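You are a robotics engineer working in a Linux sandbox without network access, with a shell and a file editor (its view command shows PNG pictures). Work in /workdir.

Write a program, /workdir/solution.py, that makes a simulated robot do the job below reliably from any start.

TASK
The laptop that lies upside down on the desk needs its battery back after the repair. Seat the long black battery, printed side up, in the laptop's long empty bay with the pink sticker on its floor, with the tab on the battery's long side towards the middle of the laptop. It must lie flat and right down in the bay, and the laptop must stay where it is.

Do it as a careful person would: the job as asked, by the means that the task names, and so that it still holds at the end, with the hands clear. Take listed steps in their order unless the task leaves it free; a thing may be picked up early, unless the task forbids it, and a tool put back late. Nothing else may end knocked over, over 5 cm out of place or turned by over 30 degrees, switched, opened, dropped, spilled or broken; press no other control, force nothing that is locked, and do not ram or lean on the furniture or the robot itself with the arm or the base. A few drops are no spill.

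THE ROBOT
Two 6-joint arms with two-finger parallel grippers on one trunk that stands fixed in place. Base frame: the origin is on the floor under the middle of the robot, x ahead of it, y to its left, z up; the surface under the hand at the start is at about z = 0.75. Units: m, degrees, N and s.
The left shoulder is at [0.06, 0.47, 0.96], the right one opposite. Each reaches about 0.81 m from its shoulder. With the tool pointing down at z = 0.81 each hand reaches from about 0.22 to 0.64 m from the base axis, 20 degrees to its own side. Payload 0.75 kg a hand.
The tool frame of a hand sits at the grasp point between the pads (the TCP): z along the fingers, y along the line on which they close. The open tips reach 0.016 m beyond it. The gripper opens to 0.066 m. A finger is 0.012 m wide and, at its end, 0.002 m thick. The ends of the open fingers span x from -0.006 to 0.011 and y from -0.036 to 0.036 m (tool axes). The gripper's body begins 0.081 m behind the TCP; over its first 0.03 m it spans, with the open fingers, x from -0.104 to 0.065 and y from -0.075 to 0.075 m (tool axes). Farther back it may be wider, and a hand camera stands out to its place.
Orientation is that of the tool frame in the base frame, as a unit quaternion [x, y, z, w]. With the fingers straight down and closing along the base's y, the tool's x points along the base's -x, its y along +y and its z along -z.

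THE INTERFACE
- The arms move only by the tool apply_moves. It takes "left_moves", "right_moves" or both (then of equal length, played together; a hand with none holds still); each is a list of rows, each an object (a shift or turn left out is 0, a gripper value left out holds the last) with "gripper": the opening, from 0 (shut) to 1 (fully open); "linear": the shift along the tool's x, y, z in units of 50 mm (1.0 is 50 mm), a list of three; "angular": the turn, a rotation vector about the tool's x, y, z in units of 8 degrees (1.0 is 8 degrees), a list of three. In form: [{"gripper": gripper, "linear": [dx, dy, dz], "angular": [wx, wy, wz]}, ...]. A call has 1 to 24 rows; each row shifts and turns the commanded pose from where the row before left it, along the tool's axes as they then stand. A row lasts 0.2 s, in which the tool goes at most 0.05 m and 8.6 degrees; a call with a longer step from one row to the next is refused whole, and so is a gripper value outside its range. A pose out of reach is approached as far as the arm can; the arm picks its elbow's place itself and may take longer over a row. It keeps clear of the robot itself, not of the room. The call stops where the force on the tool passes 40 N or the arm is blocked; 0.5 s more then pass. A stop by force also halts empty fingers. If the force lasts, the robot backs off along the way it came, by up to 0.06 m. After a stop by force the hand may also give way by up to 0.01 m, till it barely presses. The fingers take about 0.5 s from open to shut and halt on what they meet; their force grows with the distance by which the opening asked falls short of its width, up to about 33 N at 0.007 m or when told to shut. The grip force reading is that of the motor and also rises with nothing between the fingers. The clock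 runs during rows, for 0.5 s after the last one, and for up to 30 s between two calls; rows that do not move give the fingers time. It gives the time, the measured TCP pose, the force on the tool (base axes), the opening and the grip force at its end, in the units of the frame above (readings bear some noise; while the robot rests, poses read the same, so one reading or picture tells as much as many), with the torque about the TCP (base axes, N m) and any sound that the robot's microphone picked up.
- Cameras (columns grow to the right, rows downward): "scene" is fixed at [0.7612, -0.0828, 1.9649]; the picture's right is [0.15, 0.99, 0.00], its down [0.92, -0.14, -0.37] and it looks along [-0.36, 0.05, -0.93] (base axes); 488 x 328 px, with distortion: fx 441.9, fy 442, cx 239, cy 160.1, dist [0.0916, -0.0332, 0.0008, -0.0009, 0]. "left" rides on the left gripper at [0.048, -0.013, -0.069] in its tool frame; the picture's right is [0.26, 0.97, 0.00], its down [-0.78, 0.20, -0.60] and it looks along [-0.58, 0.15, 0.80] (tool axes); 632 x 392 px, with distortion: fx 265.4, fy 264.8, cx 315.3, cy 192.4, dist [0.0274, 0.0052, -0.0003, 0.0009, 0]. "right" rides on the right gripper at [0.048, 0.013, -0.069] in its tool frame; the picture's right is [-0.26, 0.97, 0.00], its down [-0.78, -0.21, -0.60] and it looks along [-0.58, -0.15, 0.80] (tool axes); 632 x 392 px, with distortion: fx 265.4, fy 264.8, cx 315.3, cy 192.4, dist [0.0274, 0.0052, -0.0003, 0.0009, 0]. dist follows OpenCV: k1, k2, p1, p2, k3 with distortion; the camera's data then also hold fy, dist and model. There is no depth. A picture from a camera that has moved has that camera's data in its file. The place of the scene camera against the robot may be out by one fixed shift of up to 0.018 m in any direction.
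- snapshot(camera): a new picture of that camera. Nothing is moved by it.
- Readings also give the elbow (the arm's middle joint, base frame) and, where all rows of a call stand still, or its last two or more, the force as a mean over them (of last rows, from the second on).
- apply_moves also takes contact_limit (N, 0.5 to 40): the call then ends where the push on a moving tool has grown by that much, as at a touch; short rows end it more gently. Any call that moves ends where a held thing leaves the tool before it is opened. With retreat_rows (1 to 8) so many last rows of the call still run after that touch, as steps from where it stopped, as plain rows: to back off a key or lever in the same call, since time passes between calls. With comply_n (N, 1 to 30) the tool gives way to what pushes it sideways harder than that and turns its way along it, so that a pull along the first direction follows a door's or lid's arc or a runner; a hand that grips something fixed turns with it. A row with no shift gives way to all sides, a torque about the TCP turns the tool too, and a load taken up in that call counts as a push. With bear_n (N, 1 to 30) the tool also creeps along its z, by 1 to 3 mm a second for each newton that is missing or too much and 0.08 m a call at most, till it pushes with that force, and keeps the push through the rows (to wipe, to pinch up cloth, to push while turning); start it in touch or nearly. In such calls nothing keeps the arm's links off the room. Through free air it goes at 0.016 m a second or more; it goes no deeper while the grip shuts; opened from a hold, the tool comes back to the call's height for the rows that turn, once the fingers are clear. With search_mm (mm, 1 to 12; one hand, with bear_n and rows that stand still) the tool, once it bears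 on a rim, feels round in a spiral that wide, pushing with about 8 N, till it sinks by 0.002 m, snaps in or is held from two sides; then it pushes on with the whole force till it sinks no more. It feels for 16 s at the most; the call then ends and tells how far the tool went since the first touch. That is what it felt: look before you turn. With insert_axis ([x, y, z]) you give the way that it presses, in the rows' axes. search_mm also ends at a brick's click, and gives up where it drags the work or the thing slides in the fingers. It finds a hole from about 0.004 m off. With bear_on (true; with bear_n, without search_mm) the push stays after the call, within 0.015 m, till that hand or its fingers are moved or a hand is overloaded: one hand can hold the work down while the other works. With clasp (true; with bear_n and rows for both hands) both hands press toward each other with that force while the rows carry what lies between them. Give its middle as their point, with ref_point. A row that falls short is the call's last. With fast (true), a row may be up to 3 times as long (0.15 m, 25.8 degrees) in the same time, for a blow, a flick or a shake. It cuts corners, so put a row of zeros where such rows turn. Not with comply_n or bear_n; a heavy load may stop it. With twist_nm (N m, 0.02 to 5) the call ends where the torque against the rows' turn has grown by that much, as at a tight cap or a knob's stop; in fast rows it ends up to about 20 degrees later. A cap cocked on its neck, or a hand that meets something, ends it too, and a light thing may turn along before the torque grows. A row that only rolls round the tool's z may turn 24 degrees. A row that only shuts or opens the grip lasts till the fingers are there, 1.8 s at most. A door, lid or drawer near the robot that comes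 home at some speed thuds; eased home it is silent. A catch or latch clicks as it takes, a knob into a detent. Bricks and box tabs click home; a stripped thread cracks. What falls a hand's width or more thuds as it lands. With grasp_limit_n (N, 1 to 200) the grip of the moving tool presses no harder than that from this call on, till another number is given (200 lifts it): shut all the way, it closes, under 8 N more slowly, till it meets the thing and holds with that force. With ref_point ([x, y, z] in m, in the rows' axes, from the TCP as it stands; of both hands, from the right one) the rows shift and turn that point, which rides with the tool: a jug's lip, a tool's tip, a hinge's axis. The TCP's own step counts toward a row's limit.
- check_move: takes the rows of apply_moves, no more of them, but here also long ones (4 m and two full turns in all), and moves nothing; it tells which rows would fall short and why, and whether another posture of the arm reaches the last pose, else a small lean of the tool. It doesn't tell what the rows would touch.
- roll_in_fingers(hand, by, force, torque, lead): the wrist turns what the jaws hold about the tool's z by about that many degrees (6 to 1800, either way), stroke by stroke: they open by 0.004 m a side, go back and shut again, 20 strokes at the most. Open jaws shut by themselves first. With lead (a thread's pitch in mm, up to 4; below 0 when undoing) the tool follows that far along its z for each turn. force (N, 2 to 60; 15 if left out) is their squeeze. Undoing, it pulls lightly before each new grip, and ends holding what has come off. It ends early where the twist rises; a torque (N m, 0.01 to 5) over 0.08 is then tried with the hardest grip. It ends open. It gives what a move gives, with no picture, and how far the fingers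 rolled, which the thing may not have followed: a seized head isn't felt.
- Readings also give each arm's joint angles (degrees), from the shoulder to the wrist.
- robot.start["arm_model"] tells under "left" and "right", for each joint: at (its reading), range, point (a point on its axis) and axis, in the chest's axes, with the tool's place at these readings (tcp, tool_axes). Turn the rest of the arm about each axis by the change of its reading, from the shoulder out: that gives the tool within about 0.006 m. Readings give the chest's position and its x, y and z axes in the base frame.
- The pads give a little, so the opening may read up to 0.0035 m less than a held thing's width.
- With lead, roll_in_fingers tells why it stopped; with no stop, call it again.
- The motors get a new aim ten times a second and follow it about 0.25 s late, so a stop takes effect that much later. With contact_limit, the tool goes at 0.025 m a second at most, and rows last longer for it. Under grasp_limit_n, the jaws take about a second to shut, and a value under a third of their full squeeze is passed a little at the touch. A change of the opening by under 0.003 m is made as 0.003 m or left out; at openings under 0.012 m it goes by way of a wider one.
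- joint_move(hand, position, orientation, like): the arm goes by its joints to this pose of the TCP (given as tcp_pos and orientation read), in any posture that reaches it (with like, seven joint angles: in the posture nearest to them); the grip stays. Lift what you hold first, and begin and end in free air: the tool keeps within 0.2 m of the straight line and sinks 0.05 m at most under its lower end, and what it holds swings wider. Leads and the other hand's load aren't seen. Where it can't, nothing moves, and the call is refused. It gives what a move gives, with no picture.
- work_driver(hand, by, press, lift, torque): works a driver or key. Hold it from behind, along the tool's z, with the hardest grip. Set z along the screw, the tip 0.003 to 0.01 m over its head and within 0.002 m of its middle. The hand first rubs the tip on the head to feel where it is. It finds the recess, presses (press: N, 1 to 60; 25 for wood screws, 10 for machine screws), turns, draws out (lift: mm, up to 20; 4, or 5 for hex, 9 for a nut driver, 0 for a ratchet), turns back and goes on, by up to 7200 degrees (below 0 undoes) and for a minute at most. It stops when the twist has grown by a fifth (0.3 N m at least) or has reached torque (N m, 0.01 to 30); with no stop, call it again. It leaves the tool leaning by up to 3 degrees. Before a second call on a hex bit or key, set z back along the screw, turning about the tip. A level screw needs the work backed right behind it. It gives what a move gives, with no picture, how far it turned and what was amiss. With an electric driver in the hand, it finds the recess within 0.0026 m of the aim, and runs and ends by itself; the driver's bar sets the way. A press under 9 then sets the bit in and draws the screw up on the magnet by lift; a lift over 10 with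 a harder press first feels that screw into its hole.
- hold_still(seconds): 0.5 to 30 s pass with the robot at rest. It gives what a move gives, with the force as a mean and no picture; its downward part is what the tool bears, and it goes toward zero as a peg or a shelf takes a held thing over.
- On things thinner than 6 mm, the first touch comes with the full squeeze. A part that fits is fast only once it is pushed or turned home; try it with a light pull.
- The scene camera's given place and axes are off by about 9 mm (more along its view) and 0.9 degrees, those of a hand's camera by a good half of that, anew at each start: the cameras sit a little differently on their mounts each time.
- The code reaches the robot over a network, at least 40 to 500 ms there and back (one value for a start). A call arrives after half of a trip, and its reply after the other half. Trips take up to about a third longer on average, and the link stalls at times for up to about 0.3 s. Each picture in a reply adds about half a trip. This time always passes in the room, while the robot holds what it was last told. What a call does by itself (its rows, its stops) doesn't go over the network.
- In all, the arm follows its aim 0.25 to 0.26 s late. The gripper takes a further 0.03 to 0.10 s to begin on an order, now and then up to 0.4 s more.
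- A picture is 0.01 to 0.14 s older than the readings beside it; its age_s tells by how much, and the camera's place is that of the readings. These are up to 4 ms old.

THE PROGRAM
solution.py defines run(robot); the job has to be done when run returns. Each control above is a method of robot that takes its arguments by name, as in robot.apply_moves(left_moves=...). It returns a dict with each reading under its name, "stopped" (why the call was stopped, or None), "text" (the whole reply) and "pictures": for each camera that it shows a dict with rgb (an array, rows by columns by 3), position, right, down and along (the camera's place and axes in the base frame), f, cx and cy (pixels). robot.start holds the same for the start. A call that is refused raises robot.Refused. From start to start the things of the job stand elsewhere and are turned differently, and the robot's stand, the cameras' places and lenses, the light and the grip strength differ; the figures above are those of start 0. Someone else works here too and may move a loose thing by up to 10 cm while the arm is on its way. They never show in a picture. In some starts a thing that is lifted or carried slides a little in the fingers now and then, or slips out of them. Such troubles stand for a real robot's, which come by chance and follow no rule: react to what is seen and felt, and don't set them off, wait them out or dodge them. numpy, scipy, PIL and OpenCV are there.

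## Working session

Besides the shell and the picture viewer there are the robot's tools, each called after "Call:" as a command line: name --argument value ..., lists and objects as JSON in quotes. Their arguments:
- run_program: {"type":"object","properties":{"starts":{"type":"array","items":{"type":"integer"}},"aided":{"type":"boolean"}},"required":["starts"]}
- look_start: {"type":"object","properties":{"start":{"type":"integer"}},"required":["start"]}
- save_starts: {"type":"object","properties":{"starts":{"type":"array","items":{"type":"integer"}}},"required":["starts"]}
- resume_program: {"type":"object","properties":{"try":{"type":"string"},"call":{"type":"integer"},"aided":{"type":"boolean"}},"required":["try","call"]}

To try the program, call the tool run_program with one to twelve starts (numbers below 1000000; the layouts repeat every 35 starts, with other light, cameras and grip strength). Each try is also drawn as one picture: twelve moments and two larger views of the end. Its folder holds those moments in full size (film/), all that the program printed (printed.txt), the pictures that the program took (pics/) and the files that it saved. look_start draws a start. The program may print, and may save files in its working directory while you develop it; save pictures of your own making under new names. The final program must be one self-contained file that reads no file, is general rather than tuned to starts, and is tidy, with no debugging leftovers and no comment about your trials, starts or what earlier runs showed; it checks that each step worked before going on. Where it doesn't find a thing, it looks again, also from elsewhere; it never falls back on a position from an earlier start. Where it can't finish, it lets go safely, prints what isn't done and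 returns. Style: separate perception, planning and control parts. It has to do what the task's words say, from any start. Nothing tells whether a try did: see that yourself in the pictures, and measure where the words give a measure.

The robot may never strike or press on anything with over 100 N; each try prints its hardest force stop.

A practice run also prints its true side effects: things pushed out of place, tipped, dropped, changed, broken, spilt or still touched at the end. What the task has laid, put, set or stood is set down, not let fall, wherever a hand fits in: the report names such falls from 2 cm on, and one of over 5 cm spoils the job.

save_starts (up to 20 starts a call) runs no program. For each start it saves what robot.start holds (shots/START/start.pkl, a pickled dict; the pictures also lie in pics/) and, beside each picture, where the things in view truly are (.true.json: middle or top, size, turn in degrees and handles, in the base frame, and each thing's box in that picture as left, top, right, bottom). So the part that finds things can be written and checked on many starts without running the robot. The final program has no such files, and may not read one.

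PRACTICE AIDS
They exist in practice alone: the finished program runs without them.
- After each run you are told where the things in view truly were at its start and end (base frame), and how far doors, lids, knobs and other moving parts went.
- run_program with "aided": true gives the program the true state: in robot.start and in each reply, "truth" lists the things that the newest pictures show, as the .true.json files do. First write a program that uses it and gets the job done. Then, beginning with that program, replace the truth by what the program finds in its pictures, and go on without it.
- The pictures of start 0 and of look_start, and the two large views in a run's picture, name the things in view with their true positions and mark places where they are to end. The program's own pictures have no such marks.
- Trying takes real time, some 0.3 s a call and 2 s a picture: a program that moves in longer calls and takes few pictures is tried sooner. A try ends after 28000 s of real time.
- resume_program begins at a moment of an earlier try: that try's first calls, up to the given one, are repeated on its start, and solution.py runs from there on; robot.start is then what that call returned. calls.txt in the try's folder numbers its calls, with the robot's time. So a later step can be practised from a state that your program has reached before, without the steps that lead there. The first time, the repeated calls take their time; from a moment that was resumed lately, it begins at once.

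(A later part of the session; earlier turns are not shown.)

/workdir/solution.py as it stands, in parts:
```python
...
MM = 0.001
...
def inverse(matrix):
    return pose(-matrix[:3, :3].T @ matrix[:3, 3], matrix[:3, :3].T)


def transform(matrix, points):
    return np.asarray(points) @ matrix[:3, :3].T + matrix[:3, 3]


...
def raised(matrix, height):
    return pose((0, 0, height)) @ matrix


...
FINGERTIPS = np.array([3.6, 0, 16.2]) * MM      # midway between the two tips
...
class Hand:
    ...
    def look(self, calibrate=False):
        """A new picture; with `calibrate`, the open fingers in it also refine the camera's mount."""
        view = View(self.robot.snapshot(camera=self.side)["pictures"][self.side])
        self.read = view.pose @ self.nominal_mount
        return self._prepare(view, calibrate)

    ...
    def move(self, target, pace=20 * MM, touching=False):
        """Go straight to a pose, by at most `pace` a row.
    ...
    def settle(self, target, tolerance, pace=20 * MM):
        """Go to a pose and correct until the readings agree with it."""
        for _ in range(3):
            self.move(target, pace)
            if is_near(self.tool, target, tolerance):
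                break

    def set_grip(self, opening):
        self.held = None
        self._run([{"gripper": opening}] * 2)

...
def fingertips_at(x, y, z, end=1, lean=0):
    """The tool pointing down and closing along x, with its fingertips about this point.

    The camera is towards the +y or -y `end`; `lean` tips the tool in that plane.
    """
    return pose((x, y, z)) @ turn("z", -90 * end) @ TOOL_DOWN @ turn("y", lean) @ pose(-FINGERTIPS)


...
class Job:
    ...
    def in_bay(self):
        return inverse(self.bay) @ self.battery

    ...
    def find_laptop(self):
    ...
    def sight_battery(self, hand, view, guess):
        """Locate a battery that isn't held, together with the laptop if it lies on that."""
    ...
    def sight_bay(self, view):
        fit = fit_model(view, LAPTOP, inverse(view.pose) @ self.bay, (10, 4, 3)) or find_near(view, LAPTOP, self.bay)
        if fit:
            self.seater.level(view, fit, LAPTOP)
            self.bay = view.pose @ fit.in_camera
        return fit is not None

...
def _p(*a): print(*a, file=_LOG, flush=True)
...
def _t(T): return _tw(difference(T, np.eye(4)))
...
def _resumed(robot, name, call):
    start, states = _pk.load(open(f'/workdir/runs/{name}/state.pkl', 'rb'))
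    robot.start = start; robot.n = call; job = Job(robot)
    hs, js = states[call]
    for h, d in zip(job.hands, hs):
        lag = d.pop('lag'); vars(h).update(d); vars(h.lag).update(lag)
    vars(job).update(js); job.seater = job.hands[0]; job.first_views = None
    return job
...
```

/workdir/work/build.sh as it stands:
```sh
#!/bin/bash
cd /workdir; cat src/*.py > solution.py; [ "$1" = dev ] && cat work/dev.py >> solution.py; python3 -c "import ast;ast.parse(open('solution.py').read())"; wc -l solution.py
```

Call:
resume_program --try "011_start0" --call 88 --aided true

```text
start 0: the program ran to its end; ended at 207 s after 53 calls; force stops 0; side effects: battery latch was changed; picture: runs/017_start0/film.png
truly, at the start (base frame, m): laptop battery middle [0.452, -0.169, 0.759], turned -61.0 degrees; battery bay top [0.43, 0.128, 0.766], turned -90.0 degrees; case screw middle [0.406, 0.011, 0.777], turned -90.0 degrees; memory clip on the battery side middle [0.48, 0.17, 0.777], slid to 0.0 (shut 0.0, open 0.004); battery lock slider middle [0.461, 0.225, 0.777], slid to 0.0 (shut 0.0, open 0.006); blue memory module middle [0.515, 0.16, 0.775], turned -90.0 degrees; laptop middle [0.52, 0.168, 0.771], turned -90.0 degrees; cross head screwdriver middle [0.524, -0.35, 0.758], turned -90.0 degrees; laptop lid middle [0.52, 0.167, 0.754], turned to -0.0 degrees (shut 0.0, open 130.0); white antenna wire middle [0.574, 0.162, 0.782]; black antenna wire middle [0.578, 0.165, 0.782]; brown notebook cover middle [0.636, -0.435, 0.765], turned to -0.0 degrees (shut 0.0, open 180.0); brown notebook middle [0.636, -0.435, 0.761], turned -78.0 degrees; usb charger middle [0.704, -0.238, 0.764], turned 124.0 degrees; white usb plug middle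 [0.742, -0.213, 0.764], turned 124.0 degrees
truly, at the end (base frame, m): laptop battery middle [0.436, 0.127, 0.775], turned -90.0 degrees; battery bay top [0.43, 0.127, 0.766], turned -90.0 degrees; battery lock slider middle [0.467, 0.225, 0.777], slid to 0.006 (shut 0.0, open 0.006); memory clip on the battery side middle [0.48, 0.17, 0.777], slid to 0.0 (shut 0.0, open 0.004); laptop middle [0.52, 0.168, 0.771], turned -90.0 degrees; blue memory module middle [0.515, 0.16, 0.775], turned -90.0 degrees; laptop lid middle [0.52, 0.167, 0.754], turned to -0.0 degrees (shut 0.0, open 130.0); white antenna wire middle [0.574, 0.162, 0.782]; black antenna wire middle [0.578, 0.165, 0.782]; cross head screwdriver middle [0.524, -0.35, 0.758], turned -90.0 degrees; crumpled tissue middle [0.767, 0.065, 0.76]; brown notebook cover middle [0.636, -0.435, 0.765], turned to -0.0 degrees (shut 0.0, open 180.0); brown notebook middle [0.636, -0.435, 0.761], turned -78.0 degrees; green notebook cover middle [0.689, -0.485, 0.757], turned to -0.0 degrees (shut 0.0, open 180.0); green notebook middle [0.689, -0.485, 0.753], turned -94.0 degrees
truly, parts that move: memory clip on the battery side slides from 0 (shut) to 4 (open) mm: 0 at the start, 0 to 0 on the way, 0 at the end; battery lock slider slides from 0 (shut) to 6 (open) mm: 0 at the start, 0 to 6 on the way, 6 at the end; laptop lid turns from 0 (shut) to 130 (open) degrees: -0 at the start, -0 to -0 on the way, -0 at the end; brown notebook cover turns from 0 (shut) to 180 (open) degrees: -0 at the start, -0 to -0 on the way, -0 at the end; green notebook cover turns from 0 (shut) to 180 (open) degrees: -0 at the start, -0 to -0 on the way, -0 at the end; memory clip on the disk side slides from 0 (shut) to 4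 (open) mm: 0 at the start, 0 to 0 on the way, 0 at the end
```

```bash
cd /workdir && grep -v "fit \| truth\|BAY\|bat True\|grip" runs/017_start0/dev.txt | cut -c1-400 | sed 's/lag.* t / t /'
```

```text
 #89 l to [432.7 155.9 819.2] miss [ 0.3 -1.6  0.4 -0.2 -0.  -0.2] F [9.2, -8.9, -0.2]  t 125.4 tips [-0.2 28.3 22.4]
   INSPECT [ 0.9 -0.1  4.1 -0.6  0.4 -0. ] [-12.7 -14.8 -13.  -15.1]
 #92 l to [432.2 106.  807.7] miss [ 0.4  4.4 -4.6  0.5  0.4 -0.2] F [-12.6, 14.3, 2.4]  t 130.7 tips [  0.2 -15.4   6. ]
 #93 l to [432.2 106.  807.7] miss [-0.6  1.4 -2.6  0.3  0.1  0.3] F [7.2, -6.9, -5.9]  t 131.7 tips [ -0.7 -18.5   7.9]
 #94 l to [432.2 106.  807.7] miss [ 0.2  0.5 -0.5  0.  -0.1  0.2] F [1.5, -2.4, -7.7]  t 132.6 tips [  0.2 -19.5  10. ]
 #95 l to [432.2 106.  796.7] miss [ 0.5  0.1  3.5  0.2 -0.1 -0. ] F [-8.3, 9.4, 8.0]  t 134.2 tips [  0.5 -19.8   3. ]
 #96 l to [432.7 106.1 821. ] miss [-0.5  0.2 -1.6 -0.1  0.1 -0. ] F [-0.2, -0.3, -7.8]  t 135.6 tips [ -0.  -19.6  22.2]
 #98 l to [432.9 156.  819.2] miss [ 0.3 -3.3  3.3 -0.4 -0.3  0.2] F [14.3, -14.3, -5.5]  t 138.8 tips [-0.1 26.6 25.3]
   INSPECT [ 1.1 -0.3  3.5 -0.2  0.2  0. ] [-14.  -14.9 -14.2 -15.1]
 #101 l to [432.  106.3 807.7] miss [ 0.8  2.9 -0.6 -0.   0.  -0.6] F [-12.8, 15.4, 1.7]  t 144.3 tips [  0.7 -17.1   9.9]
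 #102 l to [432.  106.3 807.7] miss [ 0.2  1.3 -0.3  0.2  0.2 -0.1] F [-13.7, 14.9, 2.6]  t 145.1 tips [  0.1 -18.6  10.2]
 #103 l to [432.  106.3 793.7] miss [ 0.4  0.4  5.7  0.2  0.2 -0.1] F [-11.1, 11.5, 9.8]  t 146.9 tips [  0.3 -19.5   2.2]
PRESSED 7 
 #104 l to [432.4 106.7 821. ] miss [-0.8 -0.2 -0.7  0.2  0.   0.2] F [-1.6, -0.6, -8.6]  t 148.3 tips [ -0.5 -19.7  23.2]
 #106 l to [432.8 156.3 819.2] miss [ 0.  -4.1  4.1 -0.2 -0.   0.2] F [15.6, -14.6, -4.3]  t 151.5 tips [-0.4 25.9 26.1]
   INSPECT [ 1.1 -0.4  3.5 -0.3 -0.   0. ] [-14.  -15.1 -14.  -15.1]
 #109 l to [432.3 106.2 807.7] miss [ 0.9  3.  -2.3 -0.2 -0.1 -0. ] F [-13.3, 14.5, 2.9]  t 156.6 tips [  0.9 -17.1   8.2]
 #110 l to [432.3 106.2 807.7] miss [-0.3  0.3 -1.6  0.3  0.  -0.1] F [-13.4, 14.6, 2.3]  t 157.4 tips [ -0.3 -19.7   8.9]
 #111 l to [432.3 106.2 790.7] miss [ 0.5 -0.2  8.7  0.4 -0.  -0.1] F [-14.3, 14.9, 14.1]  t 159.4 tips [  0.5 -20.1   2.2]
PRESSED 10 
 #112 l to [432.8 106.  821. ] miss [ 0.2 -0.7  0.3 -0.2 -0.2  0.1] F [3.3, -3.7, -7.6]  t 160.8 tips [  0.8 -20.9  24.1]
 #114 l to [433.  156.2 819.2] miss [ 0.8 -3.9  3.7 -0.1 -0.4  0.2] F [14.8, -13.1, -4.4]  t 164.0 tips [ 0.5 26.1 25.7]
   INSPECT [ 1.1 -0.4  3.5 -0.3  0.   0. ] [-14. -15. -14. -15.]
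 #117 l to [432.2 106.2 807.7] miss [ 0.6  3.7 -2.5  0.  -0.  -0.1] F [-12.9, 15.9, 1.7]  t 169.2 tips [  0.5 -16.2   8.1]
 #118 l to [432.2 106.2 807.7] miss [ 0.4  1.5 -1.9  0.2 -0.  -0.1] F [-13.1, 13.4, 2.2]  t 170.0 tips [  0.3 -18.4   8.7]
 #119 l to [432.2 106.2 787.7] miss [ 1.   0.3 11.8  0.1 -0.1  0. ] F [-10.2, 11.8, 16.2]  t 172.3 tips [  1.  -19.6   2.4]
PRESSED 13 
 #120 l to [433.2 106.5 821. ] miss [-0.6 -0.6  0.1  0.   0.   0.2] F [1.2, 0.0, -8.0]  t 173.7 tips [  0.4 -20.2  24. ]
 #122 l to [432.9 156.2 819.2] miss [ 1.  -4.5  5.  -0.4 -0.3  0.3] F [15.1, -13.4, -4.5]  t 176.9 tips [ 0.6 25.5 27. ]
   INSPECT [ 1.  -0.5  3.7 -0.3  0.3  0. ] [-13.6 -14.7 -13.8 -14.9]
 #125 l to [432.1 106.3 807.7] miss [-0.3  4.4 -2.9  0.1  0.4 -0.3] F [-12.9, 13.6, 2.6]  t 182.0 tips [ -0.5 -15.6   7.6]
 #126 l to [432.1 106.3 807.7] miss [-0.6  1.7 -1.8  0.1  0.4 -0.2] F [-11.6, 12.7, 2.0]  t 183.1 tips [ -0.7 -18.3   8.7]
   NOTE heard: snap
 #127 l to [432.1 106.3 784.7] miss [ 1.2 -0.6 15.2 -0.1 -0.2 -0.2] F [-12.0, 11.4, 20.7]  t 185.5 tips [  1.3 -20.6   2.7]
PRESSED 16 
 #128 l to [433.3 105.7 821. ] miss [-0.3 -0.4 -0.3  0.1  0.1  0.1] F [-0.5, -0.7, -8.3]  t 186.9 tips [  1.  -21.   23.5]
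 #130 l to [432.7 156.3 819.2] miss [ 1.4 -4.2  4.4 -0.4 -0.2 -0. ] F [14.7, -13.3, -4.7]  t 190.1 tips [ 1.  25.7 26.4]
   INSPECT [ 0.1  0.   3.9 -0.3  0.2  0. ] [-13.5 -14.5 -13.7 -14.6]
 #133 l to [432.3 106.  807.7] miss [-0.4  3.1 -3.   0.2 -0.3 -0.1] F [-12.8, 14.3, 1.3]  t 195.6 tips [ -0.4 -16.9   7.6]
 #134 l to [432.3 106.  807.7] miss [-0.9  1.2 -1.8  0.2 -0.3 -0.1] F [-13.8, 14.7, 2.4]  t 196.4 tips [ -0.8 -18.8   8.8]
 #135 l to [432.3 106.  780.7] miss [ 0.5 -0.1 19.1  0.1 -0.3 -0.1] F [-20.2, 21.8, 25.8]  t 199.2 tips [  0.6 -20.1   2.6]
PRESSED 20 
 #136 l to [432.8 105.9 821. ] miss [ 0.3 -1.5  2.2  0.   0.2  0.2] F [1.4, 0.0, -8.3]  t 200.7 tips [  0.9 -21.6  26. ]
 #138 l to [433.  156.  819.2] miss [ 1.  -3.8  5.1 -0.5 -0.4  0.3] F [15.8, -13.9, -5.2]  t 203.9 tips [ 0.7 26.1 27.1]
   INSPECT [ 0.   0.   3.9 -0.2  0.2  0. ] [-13.7 -14.3 -13.8 -14.4]
 #140 l to [469.7 215.2 837.2] miss [ 0.7 -3.2  2.1 -0.5 -0.5 -0.1] F [15.3, -10.2, -5.4]  t 206.4
TRUTH [('laptop battery', [0.436, 0.127, 0.775], None), ('battery lock slider', [0.467, 0.225, 0.777], 0.006), ('laptop', [0.52, 0.168, 0.771], None)]
```

```bash
cd /workdir && cat > work/exp6.py <<'E'
def _truth(r):
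    o=r.snapshot(camera='left'); _p('TRUTH',[(t['name'],t['centre'],t.get('now')) for t in o.get('truth',[]) if 'slider' in t['name'] or t['name'] in('laptop battery','laptop')])
def look_lock(job,r):
    hand=job.seater
    hand.move(raised(hand.tool,0.02),pace=6*MM)
    hand.set_grip(1)
    hand.move(job.bay@fingertips_at(0.035,0.09,0.04))
    v=hand.look(); job.sight_battery(hand,v,job.battery); _p('INBAY',_t(job.in_bay())); _truth(r)
def experiment(r):
    job=_resumed(r,'011_start0',88); hand=job.seater
    look_lock(job,r)
    for depth,slide in ((4,14),):
        at=lambda x,z: job.bay@fingertips_at(x*MM,0.1005,z*MM)
        hand.set_grip(0)
        hand.settle(at(48,8),2*MM,pace=5*MM)
        hand.move(at(48,1-depth),pace=2.5*MM,touching=True)
        hand.move(at(48-slide,1-depth),pace=2*MM,touching=True)
        look_lock(job,r)
E
work/build.sh dev && cat work/exp6.py >> solution.py
```

```text
1452 solution.py
```

Call:
resume_program --try "011_start0" --call 88 --aided true

```text
start 0: the program ran to its end; ended at 142 s after 14 calls; force stops 0; side effects: battery latch was changed; picture: runs/018_start0/film.png
truly, at the start (base frame, m): laptop battery middle [0.452, -0.169, 0.759], turned -61.0 degrees; battery bay top [0.43, 0.128, 0.766], turned -90.0 degrees; case screw middle [0.406, 0.011, 0.777], turned -90.0 degrees; memory clip on the battery side middle [0.48, 0.17, 0.777], slid to 0.0 (shut 0.0, open 0.004); battery lock slider middle [0.461, 0.225, 0.777], slid to 0.0 (shut 0.0, open 0.006); blue memory module middle [0.515, 0.16, 0.775], turned -90.0 degrees; laptop middle [0.52, 0.168, 0.771], turned -90.0 degrees; cross head screwdriver middle [0.524, -0.35, 0.758], turned -90.0 degrees; laptop lid middle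 [0.52, 0.167, 0.754], turned to -0.0 degrees (shut 0.0, open 130.0); white antenna wire middle [0.574, 0.162, 0.782]; black antenna wire middle [0.578, 0.165, 0.782]; brown notebook cover middle [0.636, -0.435, 0.765], turned to -0.0 degrees (shut 0.0, open 180.0); brown notebook middle [0.636, -0.435, 0.761], turned -78.0 degrees; usb charger middle [0.704, -0.238, 0.764], turned 124.0 degrees; white usb plug middle [0.742, -0.213, 0.764], turned 124.0 degrees
truly, at the end (base frame, m): laptop battery middle [0.437, 0.127, 0.775], turned -90.0 degrees; battery bay top [0.43, 0.127, 0.766], turned -90.0 degrees; battery lock slider middle [0.467, 0.225, 0.777], slid to 0.0059 (shut 0.0, open 0.006); memory clip on the battery side middle [0.48, 0.17, 0.777], slid to 0.0 (shut 0.0, open 0.004); laptop middle [0.52, 0.168, 0.771], turned -90.0 degrees; blue memory module middle [0.515, 0.16, 0.775], turned -90.0 degrees; laptop lid middle [0.52, 0.167, 0.754], turned to -0.0 degrees (shut 0.0, open 130.0); white antenna wire middle [0.574, 0.162, 0.782]; black antenna wire middle [0.578, 0.165, 0.782]; cross head screwdriver middle [0.524, -0.35, 0.758], turned -90.0 degrees; crumpled tissue middle [0.767, 0.065, 0.76]; brown notebook cover middle [0.636, -0.435, 0.765], turned to -0.0 degrees (shut 0.0, open 180.0); brown notebook middle [0.636, -0.435, 0.761], turned -78.0 degrees; green notebook cover middle [0.689, -0.485, 0.757], turned to -0.0 degrees (shut 0.0, open 180.0); green notebook middle [0.689, -0.485, 0.753], turned -94.0 degrees
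truly, parts that move: memory clip on the battery side slides from 0 (shut) to 4 (open) mm: 0 at the start, 0 to 0 on the way, 0 at the end; battery lock slider slides from 0 (shut) to 6 (open) mm: 0 at the start, 0 to 6 on the way, 5.9 at the end; laptop lid turns from 0 (shut) to 130 (open) degrees: -0 at the start, -0 to -0 on the way, -0 at the end; brown notebook cover turns from 0 (shut) to 180 (open) degrees: -0 at the start, -0 to -0 on the way, -0 at the end; green notebook cover turns from 0 (shut) to 180 (open) degrees: -0 at the start, -0 to -0 on the way, -0 at the end
```

```bash
cd /workdir && grep -v "fit \| truth\|BAY T\|bat True\|grip" runs/018_start0/dev.txt | cut -c1-400 | sed 's/lag.* t / t /'
```

```text
 #89 l to [433.6 152.5 843.5] miss [-0.9  1.  -1.8  0.2  0.2  0.1] F [1.2, -0.8, -8.8]  t 126.0 tips [-0.5 27.6 44.5]
 #91 l to [469.7 215.1 837.2] miss [ 1.  -2.7  2.2 -0.4 -0.1 -0.1] F [17.5, -11.2, -4.0]  t 128.4
INBAY [ 1.  -0.2  3.8 -0.2  0.4  0. ]
TRUTH [('laptop battery', [0.437, 0.127, 0.775], None), ('battery lock slider', [0.467, 0.225, 0.777], 0.006), ('laptop', [0.52, 0.168, 0.771], None)]
 #95 l to [481.1 226.1 805.2] miss [-1.2 -0.9 -0.2 -0.1 -0.1 -0.1] F [1.4, -2.4, 5.7]  t 133.0
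 #96 l to [481.1 226.1 794.2] miss [-1.2 -0.4  4.2 -0.  -0.  -0.2] F [-1.9, -0.4, 15.9]  t 134.7
 #97 l to [467.1 226.4 794.2] miss [ 4.1  0.6  4.3 -0.3 -0.4 -0. ] F [16.7, -9.4, -4.3]  t 137.1
 #98 l to [471.2 227.  818.5] miss [-0.5  1.3 -1.4 -0.1  0.1 -0.1] F [-0.6, -0.4, -8.3]  t 138.5
 #100 l to [467.8 215.9 837.2] miss [ 0.6  3.  -0.1 -0.   0.1 -0.1] F [-0.4, 0.2, -8.5]  t 140.9
INBAY [ 1.  -0.1  3.9 -0.1  0.1  0. ]
TRUTH [('laptop battery', [0.437, 0.127, 0.775], None), ('battery lock slider', [0.467, 0.225, 0.777], 0.0059), ('laptop', [0.52, 0.168, 0.771], None)]
```

```bash
cd /workdir
cat > work/exp7.py <<'E'
def _truth(r):
    o=r.snapshot(camera='left'); _p('TRUTH',[(t['name'],t['centre'],t.get('now')) for t in o.get('truth',[]) if 'slider' in t['name'] or t['name'] in('laptop battery','laptop')])
def look_lock(job,r):
    hand=job.seater
    hand.move(raised(hand.tool,0.02),pace=6*MM)
    hand.set_grip(1)
    hand.move(job.bay@fingertips_at(0.035,0.09,0.04))
    v=hand.look(); job.sight_bay(v); _truth(r)
def experiment(r):
    job=Job(r); job.find_laptop(); hand=job.seater
    hand.move(job.bay@fingertips_at(0.035,0.09,0.04))
    look_lock(job,r)
    for depth,x0,x1 in ((3,28,44),):
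        at=lambda x,z: job.bay@fingertips_at(x*MM,0.097,z*MM)
        hand.set_grip(0)
        hand.settle(at(x0,8),2*MM,pace=5*MM)
        hand.move(at(x0,-depth),pace=2.5*MM,touching=True)
        for x in np.linspace(x0,x1,5)[1:]:
            hand.move(at(x,-depth),pace=2*MM,touching=True); _p('   tips',transform(inverse(job.bay)@hand.tool,FINGERTIPS)*1e3)
        look_lock(job,r)
E
work/build.sh dev && cat work/exp7.py >> solution.py
```

```text
1452 solution.py
```

Call:
run_program --starts '[0]' --aided true

```text
start 0: the program ran to its end; ended at 29 s after 21 calls; force stops 0; side effects: battery latch was changed; picture: runs/019_start0/film.png
truly, at the start (base frame, m): laptop battery middle [0.452, -0.169, 0.759], turned -61.0 degrees; battery bay top [0.43, 0.128, 0.766], turned -90.0 degrees; case screw middle [0.406, 0.011, 0.777], turned -90.0 degrees; memory clip on the battery side middle [0.48, 0.17, 0.777], slid to 0.0 (shut 0.0, open 0.004); battery lock slider middle [0.461, 0.225, 0.777], slid to 0.0 (shut 0.0, open 0.006); blue memory module middle [0.515, 0.16, 0.775], turned -90.0 degrees; laptop middle [0.52, 0.168, 0.771], turned -90.0 degrees; cross head screwdriver middle [0.524, -0.35, 0.758], turned -90.0 degrees; laptop lid middle [0.52, 0.167, 0.754], turned to -0.0 degrees (shut 0.0, open 130.0); white antenna wire middle [0.574, 0.162, 0.782]; black antenna wire middle [0.578, 0.165, 0.782]; brown notebook cover middle [0.636, -0.435, 0.765], turned to -0.0 degrees (shut 0.0, open 180.0); brown notebook middle [0.636, -0.435, 0.761], turned -78.0 degrees; usb charger middle [0.704, -0.238, 0.764], turned 124.0 degrees; white usb plug middle [0.742, -0.213, 0.764], turned 124.0 degrees
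truly, at the end (base frame, m): laptop battery middle [0.452, -0.169, 0.759], turned -61.0 degrees; battery bay top [0.43, 0.127, 0.766], turned -90.0 degrees; battery lock slider middle [0.467, 0.225, 0.777], slid to 0.006 (shut 0.0, open 0.006); memory clip on the battery side middle [0.48, 0.17, 0.777], slid to 0.0 (shut 0.0, open 0.004); laptop middle [0.52, 0.167, 0.771], turned -90.0 degrees; blue memory module middle [0.515, 0.159, 0.775], turned -90.0 degrees; laptop lid middle [0.52, 0.167, 0.754], turned to -0.0 degrees (shut 0.0, open 130.0); white antenna wire middle [0.574, 0.162, 0.782]; black antenna wire middle [0.578, 0.165, 0.782]; cross head screwdriver middle [0.524, -0.35, 0.758], turned -90.0 degrees; crumpled tissue middle [0.767, 0.065, 0.76]; brown notebook cover middle [0.636, -0.435, 0.765], turned to -0.0 degrees (shut 0.0, open 180.0); brown notebook middle [0.636, -0.435, 0.761], turned -78.0 degrees; green notebook cover middle [0.689, -0.485, 0.757], turned to -0.0 degrees (shut 0.0, open 180.0); green notebook middle [0.689, -0.485, 0.753], turned -94.0 degrees
truly, parts that move: memory clip on the battery side slides from 0 (shut) to 4 (open) mm: 0 at the start, 0 to 0 on the way, 0 at the end; battery lock slider slides from 0 (shut) to 6 (open) mm: 0 at the start, 0 to 6 on the way, 6 at the end; laptop lid turns from 0 (shut) to 130 (open) degrees: -0 at the start, -0 to -0 on the way, -0 at the end; brown notebook cover turns from 0 (shut) to 180 (open) degrees: -0 at the start, -0 to -0 on the way, -0 at the end; green notebook cover turns from 0 (shut) to 180 (open) degrees: -0 at the start, -0 to -0 on the way, -0 at the end; memory clip on the disk side slides from 0 (shut) to 4 (open) mm: 0 at the start, 0 to 0 on the way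, 0 at the end
```

```bash
cd /workdir && grep -v "fit \| truth\|BAY T\|bat True\|grip" runs/019_start0/dev.txt | cut -c1-400 | sed 's/lag.* t / t /'
```

```text
== find_laptop
 #1 r to [ 330.  -432.4  990. ] miss [-1.   0.1  5.6  0.6 -1.   0.1] F [11.6, 2.6, 2.6]  t 2.7
 #2 l to [476.5 169.7 895.7] miss [-4.4 -0.1 -1.3  0.2  0.7  0.3] F [-16.1, 10.5, -0.8]  t 6.1
 #4 l to [468.5 215.9 837.2] miss [ 1.7 -3.6  4.  -0.5 -0.4 -0.4] F [1.9, -2.2, 6.0]  t 8.9
 #5 l to [470.2 212.3 861.2] miss [ 0.4  0.9 -1.3 -0.1 -0.2 -0.1] F [0.5, -0.8, -8.4]  t 10.3
 #7 l to [468.5 215.9 837.2] miss [ 1.3 -0.8  1.9 -0.   0.1 -0.2] F [-0.2, -1.0, 4.8]  t 12.3
TRUTH [('laptop battery', [0.452, -0.169, 0.759], None), ('battery lock slider', [0.461, 0.225, 0.777], 0.0), ('laptop', [0.52, 0.168, 0.771], None)]
 #11 l to [461.1 223.3 805.2] miss [ 0.9 -1.1  1.3  0.  -0.1  0.1] F [1.5, -2.5, 6.0]  t 16.7
 #12 l to [461.1 223.3 794.2] miss [ 0.9 -0.4  2.5 -0.1 -0.3  0.1] F [2.3, -1.2, 12.0]  t 18.3
 #13 l to [465.1 223.2 794.2] miss [-3.  -0.3  2.5 -0.2 -0.   0.1] F [-18.7, 10.0, 11.3]  t 19.5
   tips [29.  96.6 -0.5]
 #14 l to [469.1 223.1 794.2] miss [-5.6 -0.5  2.6 -0.1  0.4  0.1] F [-23.8, 11.6, 14.7]  t 21.1
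   tips [30.3 96.4 -0.4]
   NOTE heard: click
 #15 l to [473.1 223.  794.2] miss [-4.8 -1.6  2.5 -0.1  0.4  0.1] F [-19.6, 8.9, 12.9]  t 22.7
   tips [35.1 95.3 -0.5]
 #16 l to [477.1 222.9 794.2] miss [-7.8 -1.5  2.4  0.1  0.8  0.1] F [-25.7, 12.1, 15.8]  t 24.3
   tips [36.  95.3 -0.6]
 #17 l to [469.3 221.4 816.6] miss [-1.1  1.2 -2.5 -0.2  0.2 -0.1] F [1.3, -2.4, -8.9]  t 25.7
 #19 l to [467.9 216.1 837.2] miss [-0.5  3.2 -1.5 -0.1  0.1 -0. ] F [-0.3, 1.2, -9.0]  t 28.2
TRUTH [('laptop battery', [0.452, -0.169, 0.759], None), ('battery lock slider', [0.467, 0.225, 0.777], 0.006), ('laptop', [0.52, 0.167, 0.771], None)]
```

```bash
cd /workdir
cat > work/exp8.py <<'E'
def _truth(r):
    o=r.snapshot(camera='left'); _p('TRUTH',[(t['name'],t['centre'],t.get('now')) for t in o.get('truth',[]) if 'slider' in t['name'] or t['name'] in('laptop battery','laptop')])
def look_lock(job,r):
    hand=job.seater
    hand.move(raised(hand.tool,0.02),pace=6*MM)
    hand.set_grip(1)
    hand.move(job.bay@fingertips_at(0.035,0.09,0.04))
    v=hand.look(); job.sight_battery(hand,v,job.battery); _p('INBAY',_t(job.in_bay())); _truth(r)
def experiment(r):
    job=_resumed(r,'017_start0',130); hand=job.seater
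    look_lock(job,r)
    for depth,x0,x1 in ((3,58,42),):
        at=lambda x,z: job.bay@fingertips_at(x*MM,0.097,z*MM)
        hand.set_grip(0)
        hand.settle(at(x0,8),2*MM,pace=5*MM)
        hand.move(at(x0,-depth),pace=2.5*MM,touching=True)
        for x in np.linspace(x0,x1,5)[1:]:
            hand.move(at(x,-depth),pace=2*MM,touching=True); _p('   tips',transform(inverse(job.bay)@hand.tool,FINGERTIPS)*1e3)
        look_lock(job,r)
E
work/build.sh dev && cat work/exp8.py >> solution.py
```

```text
1452 solution.py
```

Call:
resume_program --try "017_start0" --call 42 --aided true

```text
start 0: the program crashed; ended at 82 s after 10 calls; force stops 1, the hardest at 40 N; side effects: laptop battery is still touched; picture: runs/020_start0/film.png
truly, at the start (base frame, m): laptop battery middle [0.452, -0.169, 0.759], turned -61.0 degrees; battery bay top [0.43, 0.128, 0.766], turned -90.0 degrees; case screw middle [0.406, 0.011, 0.777], turned -90.0 degrees; memory clip on the battery side middle [0.48, 0.17, 0.777], slid to 0.0 (shut 0.0, open 0.004); battery lock slider middle [0.461, 0.225, 0.777], slid to 0.0 (shut 0.0, open 0.006); blue memory module middle [0.515, 0.16, 0.775], turned -90.0 degrees; laptop middle [0.52, 0.168, 0.771], turned -90.0 degrees; cross head screwdriver middle [0.524, -0.35, 0.758], turned -90.0 degrees; laptop lid middle [0.52, 0.167, 0.754], turned to -0.0 degrees (shut 0.0, open 130.0); white antenna wire middle [0.574, 0.162, 0.782]; black antenna wire middle [0.578, 0.165, 0.782]; brown notebook cover middle [0.636, -0.435, 0.765], turned to -0.0 degrees (shut 0.0, open 180.0); brown notebook middle [0.636, -0.435, 0.761], turned -78.0 degrees; usb charger middle [0.704, -0.238, 0.764], turned 124.0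 degrees; white usb plug middle [0.742, -0.213, 0.764], turned 124.0 degrees
truly, at the end (base frame, m): laptop battery middle [0.412, 0.166, 0.76], turned -90.0 degrees; battery bay top [0.474, 0.135, 0.766], turned -89.0 degrees; battery lock slider middle [0.503, 0.233, 0.777], slid to 0.0 (shut 0.0, open 0.006); blue memory module middle [0.558, 0.169, 0.775], turned -89.0 degrees; laptop lid middle [0.563, 0.176, 0.754], turned to -0.0 degrees (shut 0.0, open 130.0); laptop middle [0.563, 0.177, 0.771], turned -89.0 degrees; white antenna wire middle [0.617, 0.171, 0.782]; black antenna wire middle [0.622, 0.174, 0.782]; cross head screwdriver middle [0.524, -0.35, 0.758], turned -90.0 degrees; crumpled tissue middle [0.767, 0.065, 0.76]; brown notebook cover middle [0.636, -0.435, 0.765], turned to -0.0 degrees (shut 0.0, open 180.0); brown notebook middle [0.636, -0.435, 0.761], turned -78.0 degrees; green notebook cover middle [0.689, -0.485, 0.757], turned to -0.0 degrees (shut 0.0, open 180.0); green notebook middle [0.689, -0.485, 0.753], turned -94.0 degrees
truly, parts that move: memory clip on the battery side slides from 0 (shut) to 4 (open) mm: 0 at the start, 0 to 0 on the way, 0 at the end; battery lock slider slides from 0 (shut) to 6 (open) mm: 0 at the start, 0 to 0 on the way, 0 at the end; laptop lid turns from 0 (shut) to 130 (open) degrees: -0 at the start, -0 to -0 on the way, -0 at the end; brown notebook cover turns from 0 (shut) to 180 (open) degrees: -0 at the start, -0 to -0 on the way, -0 at the end; green notebook cover turns from 0 (shut) to 180 (open) degrees: -0 at the start, -0 to -0 on the way, -0 at the end
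Traceback (most recent call last):
  File "solution.py", line 1449, in run
    if 'experiment' in globals(): experiment(r)
                                  ~~~~~~~~~~^^^
  File "solution.py", line 1467, in experiment
    hand.settle(at(x0,8),2*MM,pace=5*MM)
    ~~~~~~~~~~~^^^^^^^^^^^^^^^^^^^^^^^^^
  File "solution.py", line 795, in settle
    self.move(target, pace)
    ~~~~~~~~~^^^^^^^^^^^^^^
  File "solution.py", line 1403, in g
    out = f(s, *a, **k)
  File "solution.py", line 788, in move
    self._run(self._rows(aims))
    ~~~~~~~~~^^^^^^^^^^^^^^^^^^
  File "solution.py", line 832, in _run
    raise Setback(f"a move was cut short: {self.reading['stopped'] or 'out of reach'}")
<run_path>.Setback: a move was cut short: stopped in row 6 (left hand): the force on the tool passed its limit at 40 N (the readings are from after the stop); the commanded pose is now the measured one
```

```bash
cd /workdir && head -3 runs/017_start0/calls.txt; sed -n '38,46p;126,134p' runs/017_start0/calls.txt; grep -v "fit \| truth\|BAY T\|bat True\|grip" runs/020_start0/dev.txt | cut -c1-400 | sed 's/lag.* t / t /'
```

```text
1 2.7 s apply_moves
2 6.1 s apply_moves
3 6.2 s snapshot
38 59.6 s apply_moves
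39 59.7 s snapshot
40 61.0 s apply_moves
41 61.9 s apply_moves
42 62.0 s snapshot
43 63.8 s apply_moves
44 65.4 s apply_moves
45 66.2 s apply_moves
46 66.3 s snapshot
126 183.1 s apply_moves
127 185.5 s apply_moves
128 186.9 s apply_moves
129 188.3 s apply_moves
130 190.1 s apply_moves
131 190.2 s snapshot
132 192.7 s apply_moves
133 195.6 s apply_moves
134 196.4 s apply_moves
 #131 l to [434.1 152.1 843.6] miss [-103.1 -160.2  -69.6    0.8    0.1   -1.1] F [-1.5, 0.5, -5.2]  t 63.9
 #133 l to [469.6 215.5 837.2] miss [-167.1 -293.3  -59.6   -2.2   -2.1   -0.6] F [-7.6, 26.1, 12.1]  t 66.1
 #134 bat False misread [ 1.2 -3.6  1.5] mount [ 0.6 -3.3  6.6]
INBAY [ 1.  -0.5  3.7 -0.3  0.3  0. ]
TRUTH [('laptop battery', [0.315, -0.042, 0.759], None), ('laptop', [0.52, 0.168, 0.771], None)]
   STOPPED stopped in row 6 (left hand): the force on the tool passed its limit at 40 N (the readings are from after the stop); the commanded pose is now the measured one
   NOTE stops so far: 1, the hardest at 40 N
   NOTE stopped in row 6 (left hand): the force on the tool passed its limit at 40 N (the readings are from after the stop); the commanded pose is now the measured one
!! SETBACK a move was cut short: stopped in row 6 (left hand): the force on the tool passed its limit at 40 N (the readings are from after the stop); the commanded pose is now the measured one
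Traceback (most recent call last):
  File "solution.py", line 1449, in run
    if 'experiment' in globals(): experiment(r)
                                  ~~~~~~~~~~^^^
  File "solution.py", line 1467, in experiment
    hand.settle(at(x0,8),2*MM,pace=5*MM)
    ~~~~~~~~~~~^^^^^^^^^^^^^^^^^^^^^^^^^
  File "solution.py", line 795, in settle
    self.move(target, pace)
    ~~~~~~~~~^^^^^^^^^^^^^^
  File "solution.py", line 1403, in g
    out = f(s, *a, **k)
  File "solution.py", line 788, in move
    self._run(self._rows(aims))
    ~~~~~~~~~^^^^^^^^^^^^^^^^^^
  File "solution.py", line 832, in _run
    raise Setback(f"a move was cut short: {self.reading['stopped'] or 'out of reach'}")
<run_path>.Setback: a move was cut short: stopped in row 6 (left hand): the force on the tool passed its limit at 40 N (the readings are from after the stop); the commanded pose is now the measured one
```

Call:
resume_program --try "017_start0" --call 130 --aided true

```text
start 0: the program ran to its end; ended at 214 s after 19 calls; force stops 0; side effects: battery latch was changed; picture: runs/021_start0/film.png
truly, at the start (base frame, m): laptop battery middle [0.452, -0.169, 0.759], turned -61.0 degrees; battery bay top [0.43, 0.128, 0.766], turned -90.0 degrees; case screw middle [0.406, 0.011, 0.777], turned -90.0 degrees; memory clip on the battery side middle [0.48, 0.17, 0.777], slid to 0.0 (shut 0.0, open 0.004); battery lock slider middle [0.461, 0.225, 0.777], slid to 0.0 (shut 0.0, open 0.006); blue memory module middle [0.515, 0.16, 0.775], turned -90.0 degrees; laptop middle [0.52, 0.168, 0.771], turned -90.0 degrees; cross head screwdriver middle [0.524, -0.35, 0.758], turned -90.0 degrees; laptop lid middle [0.52, 0.167, 0.754], turned to -0.0 degrees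 (shut 0.0, open 130.0); white antenna wire middle [0.574, 0.162, 0.782]; black antenna wire middle [0.578, 0.165, 0.782]; brown notebook cover middle [0.636, -0.435, 0.765], turned to -0.0 degrees (shut 0.0, open 180.0); brown notebook middle [0.636, -0.435, 0.761], turned -78.0 degrees; usb charger middle [0.704, -0.238, 0.764], turned 124.0 degrees; white usb plug middle [0.742, -0.213, 0.764], turned 124.0 degrees
truly, at the end (base frame, m): laptop battery middle [0.436, 0.127, 0.775], turned -90.0 degrees; battery bay top [0.43, 0.127, 0.766], turned -90.0 degrees; battery lock slider middle [0.467, 0.225, 0.777], slid to 0.0059 (shut 0.0, open 0.006); memory clip on the battery side middle [0.48, 0.17, 0.777], slid to 0.0 (shut 0.0, open 0.004); laptop middle [0.52, 0.168, 0.771], turned -90.0 degrees; blue memory module middle [0.515, 0.16, 0.775], turned -90.0 degrees; laptop lid middle [0.52, 0.167, 0.754], turned to -0.0 degrees (shut 0.0, open 130.0); white antenna wire middle [0.574, 0.162, 0.782]; black antenna wire middle [0.578, 0.165, 0.782]; cross head screwdriver middle [0.524, -0.35, 0.758], turned -90.0 degrees; crumpled tissue middle [0.767, 0.065, 0.76]; brown notebook cover middle [0.636, -0.435, 0.765], turned to -0.0 degrees (shut 0.0, open 180.0); brown notebook middle [0.636, -0.435, 0.761], turned -78.0 degrees; green notebook cover middle [0.689, -0.485, 0.757], turned to -0.0 degrees (shut 0.0, open 180.0); green notebook middle [0.689, -0.485, 0.753], turned -94.0 degrees
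truly, parts that move: memory clip on the battery side slides from 0 (shut) to 4 (open) mm: 0 at the start, 0 to 0 on the way, 0 at the end; battery lock slider slides from 0 (shut) to 6 (open) mm: 0 at the start, 0 to 6 on the way, 5.9 at the end; laptop lid turns from 0 (shut) to 130 (open) degrees: -0 at the start, -0 to -0 on the way, -0 at the end; brown notebook cover turns from 0 (shut) to 180 (open) degrees: -0 at the start, -0 to -0 on the way, -0 at the end; green notebook cover turns from 0 (shut) to 180 (open) degrees: -0 at the start, -0 to -0 on the way, -0 at the end
```

```bash
cd /workdir && grep -v "fit \| truth\|BAY T\|bat True\|grip" runs/021_start0/dev.txt | cut -c1-400 | sed 's/lag.* t / t /'
```

```text
 #131 l to [434.1 152.1 843.6] miss [-0.7  1.2 -0.8  0.2 -0.  -0.1] F [3.4, -3.4, -8.2]  t 192.0 tips [ 0.3 26.9 45.6]
 #133 l to [469.6 215.5 837.2] miss [ 0.4 -2.2  3.2 -0.3 -0.3  0.3] F [15.9, -12.0, -4.5]  t 194.4
INBAY [-0.  -0.2  3.8 -0.3  0.1  0. ]
TRUTH [('laptop battery', [0.436, 0.127, 0.775], None), ('battery lock slider', [0.467, 0.225, 0.777], 0.006), ('laptop', [0.52, 0.168, 0.771], None)]
 #137 l to [490.8 222.3 805.2] miss [-3.   1.8 -3.   0.2  0.7 -0.4] F [-14.7, 7.5, 3.9]  t 199.5
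 #138 l to [490.8 222.3 805.2] miss [-1.4  1.6 -2.6  0.1  0.4 -0.2] F [-0.4, -0.3, -7.6]  t 200.3
 #139 l to [490.8 222.3 805.2] miss [ 1.5  0.  -0.3 -0.2 -0.   0.1] F [11.6, -6.4, -6.9]  t 201.1
 #140 l to [490.8 222.3 794.2] miss [1.8 0.4 2.8 0.1 0.  0.1] F [-3.3, 2.3, 9.5]  t 202.7
 #141 l to [486.8 222.4 794.2] miss [ 4.1 -0.2  2.9 -0.3 -0.4  0. ] F [18.3, -9.9, -6.6]  t 204.1
   tips [58.2 96.8 -0.1]
 #142 l to [482.8 222.5 794.2] miss [ 3.8 -0.7  3.  -0.3 -0.4  0.1] F [17.1, -10.4, -5.4]  t 205.7
   tips [53.9 96.3 -0. ]
 #143 l to [478.8 222.6 794.2] miss [ 4.7 -1.   3.6 -0.4 -0.6  0.2] F [17.5, -9.7, -5.3]  t 207.3
   tips [50.9 96.   0.6]
 #144 l to [474.8 222.7 794.2] miss [ 3.4 -1.   3.9 -0.3 -0.7  0.2] F [7.5, -3.2, -7.1]  t 208.9
   tips [45.6 96.   0.9]
 #145 l to [478.2 221.7 818.1] miss [-0.3 -0.5 -0.3 -0.1 -0.1  0.1] F [-0.9, 0.6, -8.1]  t 210.4
 #147 l to [467.6 215.8 837.2] miss [ 3.2  0.4  2.5 -0.3 -0.8  0.1] F [8.8, -3.8, -6.9]  t 212.8
INBAY [ 0.1 -0.2  3.7 -0.4 -0.   0. ]
TRUTH [('laptop battery', [0.436, 0.127, 0.775], None), ('battery lock slider', [0.467, 0.225, 0.777], 0.0059), ('laptop', [0.52, 0.168, 0.771], None)]
```

```bash
cd /workdir && sed -i 's/in ((3,58,42),)/in ((8,58,42),)/' work/exp8.py && work/build.sh dev && cat work/exp8.py >> solution.py
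```

```text
1452 solution.py
```

Call:
resume_program --try "017_start0" --call 130 --aided true

```text
start 0: the program ran to its end; ended at 216 s after 19 calls; force stops 0; side effects: battery latch was changed; picture: runs/022_start0/film.png
truly, at the start (base frame, m): laptop battery middle [0.452, -0.169, 0.759], turned -61.0 degrees; battery bay top [0.43, 0.128, 0.766], turned -90.0 degrees; case screw middle [0.406, 0.011, 0.777], turned -90.0 degrees; memory clip on the battery side middle [0.48, 0.17, 0.777], slid to 0.0 (shut 0.0, open 0.004); battery lock slider middle [0.461, 0.225, 0.777], slid to 0.0 (shut 0.0, open 0.006); blue memory module middle [0.515, 0.16, 0.775], turned -90.0 degrees; laptop middle [0.52, 0.168, 0.771], turned -90.0 degrees; cross head screwdriver middle [0.524, -0.35, 0.758], turned -90.0 degrees; laptop lid middle [0.52, 0.167, 0.754], turned to -0.0 degrees (shut 0.0, open 130.0); white antenna wire middle [0.574, 0.162, 0.782]; black antenna wire middle [0.578, 0.165, 0.782]; brown notebook cover middle [0.636, -0.435, 0.765], turned to -0.0 degrees (shut 0.0, open 180.0); brown notebook middle [0.636, -0.435, 0.761], turned -78.0 degrees; usb charger middle [0.704, -0.238, 0.764], turned 124.0 degrees; white usb plug middle [0.742, -0.213, 0.764], turned 124.0 degrees
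truly, at the end (base frame, m): laptop battery middle [0.436, 0.127, 0.775], turned -90.0 degrees; battery bay top [0.43, 0.127, 0.766], turned -90.0 degrees; battery lock slider middle [0.465, 0.225, 0.777], slid to 0.0042 (shut 0.0, open 0.006); memory clip on the battery side middle [0.48, 0.17, 0.777], slid to 0.0 (shut 0.0, open 0.004); laptop middle [0.52, 0.168, 0.771], turned -90.0 degrees; blue memory module middle [0.515, 0.16, 0.775], turned -90.0 degrees; laptop lid middle [0.52, 0.167, 0.754], turned to -0.0 degrees (shut 0.0, open 130.0); white antenna wire middle [0.574, 0.162, 0.782]; black antenna wire middle [0.578, 0.165, 0.782]; cross head screwdriver middle [0.524, -0.35, 0.758], turned -90.0 degrees; crumpled tissue middle [0.767, 0.065, 0.76]; brown notebook cover middle [0.636, -0.435, 0.765], turned to -0.0 degrees (shut 0.0, open 180.0); brown notebook middle [0.636, -0.435, 0.761], turned -78.0 degrees; green notebook cover middle [0.689, -0.485, 0.757], turned to -0.0 degrees (shut 0.0, open 180.0); green notebook middle [0.689, -0.485, 0.753], turned -94.0 degrees
truly, parts that move: memory clip on the battery side slides from 0 (shut) to 4 (open) mm: 0 at the start, 0 to 0 on the way, 0 at the end; battery lock slider slides from 0 (shut) to 6 (open) mm: 0 at the start, 0 to 6 on the way, 4.2 at the end; laptop lid turns from 0 (shut) to 130 (open) degrees: -0 at the start, -0 to -0 on the way, -0 at the end; brown notebook cover turns from 0 (shut) to 180 (open) degrees: -0 at the start, -0 to -0 on the way, -0 at the end; green notebook cover turns from 0 (shut) to 180 (open) degrees: -0 at the start, -0 to -0 on the way, -0 at the end
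```

```bash
cd /workdir && grep -v "fit \| truth\|BAY T\|bat True\|grip" runs/022_start0/dev.txt | cut -c1-400 | sed 's/lag.* t / t /'
```

```text
 #131 l to [434.1 152.1 843.6] miss [-0.8  1.2 -2.1  0.2  0.1 -0.1] F [0.5, -0.5, -8.9]  t 192.0 tips [ 0.2 26.9 44.3]
 #133 l to [469.6 215.5 837.2] miss [ 0.5 -2.1  3.8 -0.4 -0.3  0.1] F [17.2, -11.6, -3.7]  t 194.4
INBAY [-0.   0.1  4.1 -0.1  0.3  0. ]
TRUTH [('laptop battery', [0.436, 0.127, 0.775], None), ('battery lock slider', [0.467, 0.225, 0.777], 0.006), ('laptop', [0.52, 0.168, 0.771], None)]
 #137 l to [490.9 222.5 805.2] miss [-3.6  2.  -2.9  0.5  0.7 -0.1] F [-13.7, 8.2, 4.3]  t 199.5
 #138 l to [490.9 222.5 805.2] miss [-1.5  0.8 -2.   0.1  0.2 -0.1] F [2.5, -2.2, -7.5]  t 200.5
 #139 l to [490.9 222.5 805.2] miss [ 0.3  0.  -1.1 -0.  -0.1 -0. ] F [-8.3, 4.2, -2.5]  t 201.3
 #140 l to [490.9 222.5 789.2] miss [ 1.2 -0.5  8.  -0.3 -0.1 -0.1] F [-10.0, 5.5, 15.8]  t 203.1
 #141 l to [486.9 222.5 789.2] miss [ 5.1 -0.4  7.9 -0.4 -0.5 -0.1] F [6.4, -2.5, 16.8]  t 204.7
   tips [59.3 96.6 -0.1]
 #142 l to [482.9 222.6 789.2] miss [ 7.2 -0.3  8.1 -0.8 -1.  -0.1] F [16.9, -9.4, -2.8]  t 206.7
   tips [57.5 96.6  0.1]
 #143 l to [478.9 222.7 789.2] miss [10.7 -0.2  8.2 -1.  -1.6 -0. ] F [19.2, -9.0, 2.1]  t 208.7
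   tips [57.2 96.7  0.1]
 #144 l to [474.9 222.8 789.2] miss [ 8.4 -0.6  8.2 -0.8 -1.2 -0.1] F [16.9, -7.5, -4.6]  t 211.2
   tips [50.8 96.4  0.2]
 #145 l to [483.3 222.2 817.4] miss [ 1.2 -0.4 -0.3 -0.1 -0.1 -0.1] F [-1.1, 0.2, -8.1]  t 212.6
 #147 l to [467.7 216.  837.2] miss [ 4.6 -0.2  4.  -0.9 -1.  -0.2] F [16.1, -8.5, -5.6]  t 215.0
INBAY [-0.1 -0.2  3.8 -0.3  0.2  0. ]
TRUTH [('laptop battery', [0.436, 0.127, 0.775], None), ('battery lock slider', [0.465, 0.225, 0.777], 0.0042), ('laptop', [0.52, 0.168, 0.771], None)]
```

```bash
cd /workdir && python3 - <<'E'
s=open('work/exp8.py').read()
s=s.replace("in ((8,58,42),)","in ((8,58,34),)").replace("np.linspace(x0,x1,5)[1:]","(50,46,43,40,37,34)").replace("FINGERTIPS)*1e3)","FINGERTIPS)*1e3); _truth(r)")
open('work/exp8.py','w').write(s)
E
work/build.sh dev && cat work/exp8.py >> solution.py
```

```text
1452 solution.py
```

Call:
resume_program --try "017_start0" --call 130 --aided true

```text
start 0: the program ran to its end; ended at 221 s after 27 calls; force stops 0; side effects: none; picture: runs/023_start0/film.png
truly, at the start (base frame, m): laptop battery middle [0.452, -0.169, 0.759], turned -61.0 degrees; battery bay top [0.43, 0.128, 0.766], turned -90.0 degrees; case screw middle [0.406, 0.011, 0.777], turned -90.0 degrees; memory clip on the battery side middle [0.48, 0.17, 0.777], slid to 0.0 (shut 0.0, open 0.004); battery lock slider middle [0.461, 0.225, 0.777], slid to 0.0 (shut 0.0, open 0.006); blue memory module middle [0.515, 0.16, 0.775], turned -90.0 degrees; laptop middle [0.52, 0.168, 0.771], turned -90.0 degrees; cross head screwdriver middle [0.524, -0.35, 0.758], turned -90.0 degrees; laptop lid middle [0.52, 0.167, 0.754], turned to -0.0 degrees (shut 0.0, open 130.0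); white antenna wire middle [0.574, 0.162, 0.782]; black antenna wire middle [0.578, 0.165, 0.782]; brown notebook cover middle [0.636, -0.435, 0.765], turned to -0.0 degrees (shut 0.0, open 180.0); brown notebook middle [0.636, -0.435, 0.761], turned -78.0 degrees; usb charger middle [0.704, -0.238, 0.764], turned 124.0 degrees; white usb plug middle [0.742, -0.213, 0.764], turned 124.0 degrees
truly, at the end (base frame, m): laptop battery middle [0.436, 0.127, 0.775], turned -90.0 degrees; battery bay top [0.43, 0.127, 0.766], turned -90.0 degrees; battery lock slider middle [0.461, 0.225, 0.777], slid to -0.0 (shut 0.0, open 0.006); memory clip on the battery side middle [0.48, 0.17, 0.777], slid to 0.0 (shut 0.0, open 0.004); laptop middle [0.52, 0.168, 0.771], turned -90.0 degrees; blue memory module middle [0.515, 0.16, 0.775], turned -90.0 degrees; laptop lid middle [0.52, 0.167, 0.754], turned to -0.0 degrees (shut 0.0, open 130.0); white antenna wire middle [0.574, 0.162, 0.782]; black antenna wire middle [0.578, 0.165, 0.782]; cross head screwdriver middle [0.524, -0.35, 0.758], turned -90.0 degrees; crumpled tissue middle [0.767, 0.065, 0.76]; brown notebook cover middle [0.636, -0.435, 0.765], turned to -0.0 degrees (shut 0.0, open 180.0); brown notebook middle [0.636, -0.435, 0.761], turned -78.0 degrees; green notebook cover middle [0.689, -0.485, 0.757], turned to -0.0 degrees (shut 0.0, open 180.0); green notebook middle [0.689, -0.485, 0.753], turned -94.0 degrees
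truly, parts that move: memory clip on the battery side slides from 0 (shut) to 4 (open) mm: 0 at the start, 0 to 0 on the way, 0 at the end; battery lock slider slides from 0 (shut) to 6 (open) mm: 0 at the start, 0 to 6 on the way, -0 at the end; laptop lid turns from 0 (shut) to 130 (open) degrees: -0 at the start, -0 to -0 on the way, -0 at the end; brown notebook cover turns from 0 (shut) to 180 (open) degrees: -0 at the start, -0 to -0 on the way, -0 at the end; green notebook cover turns from 0 (shut) to 180 (open) degrees: -0 at the start, -0 to -0 on the way, -0 at the end
```

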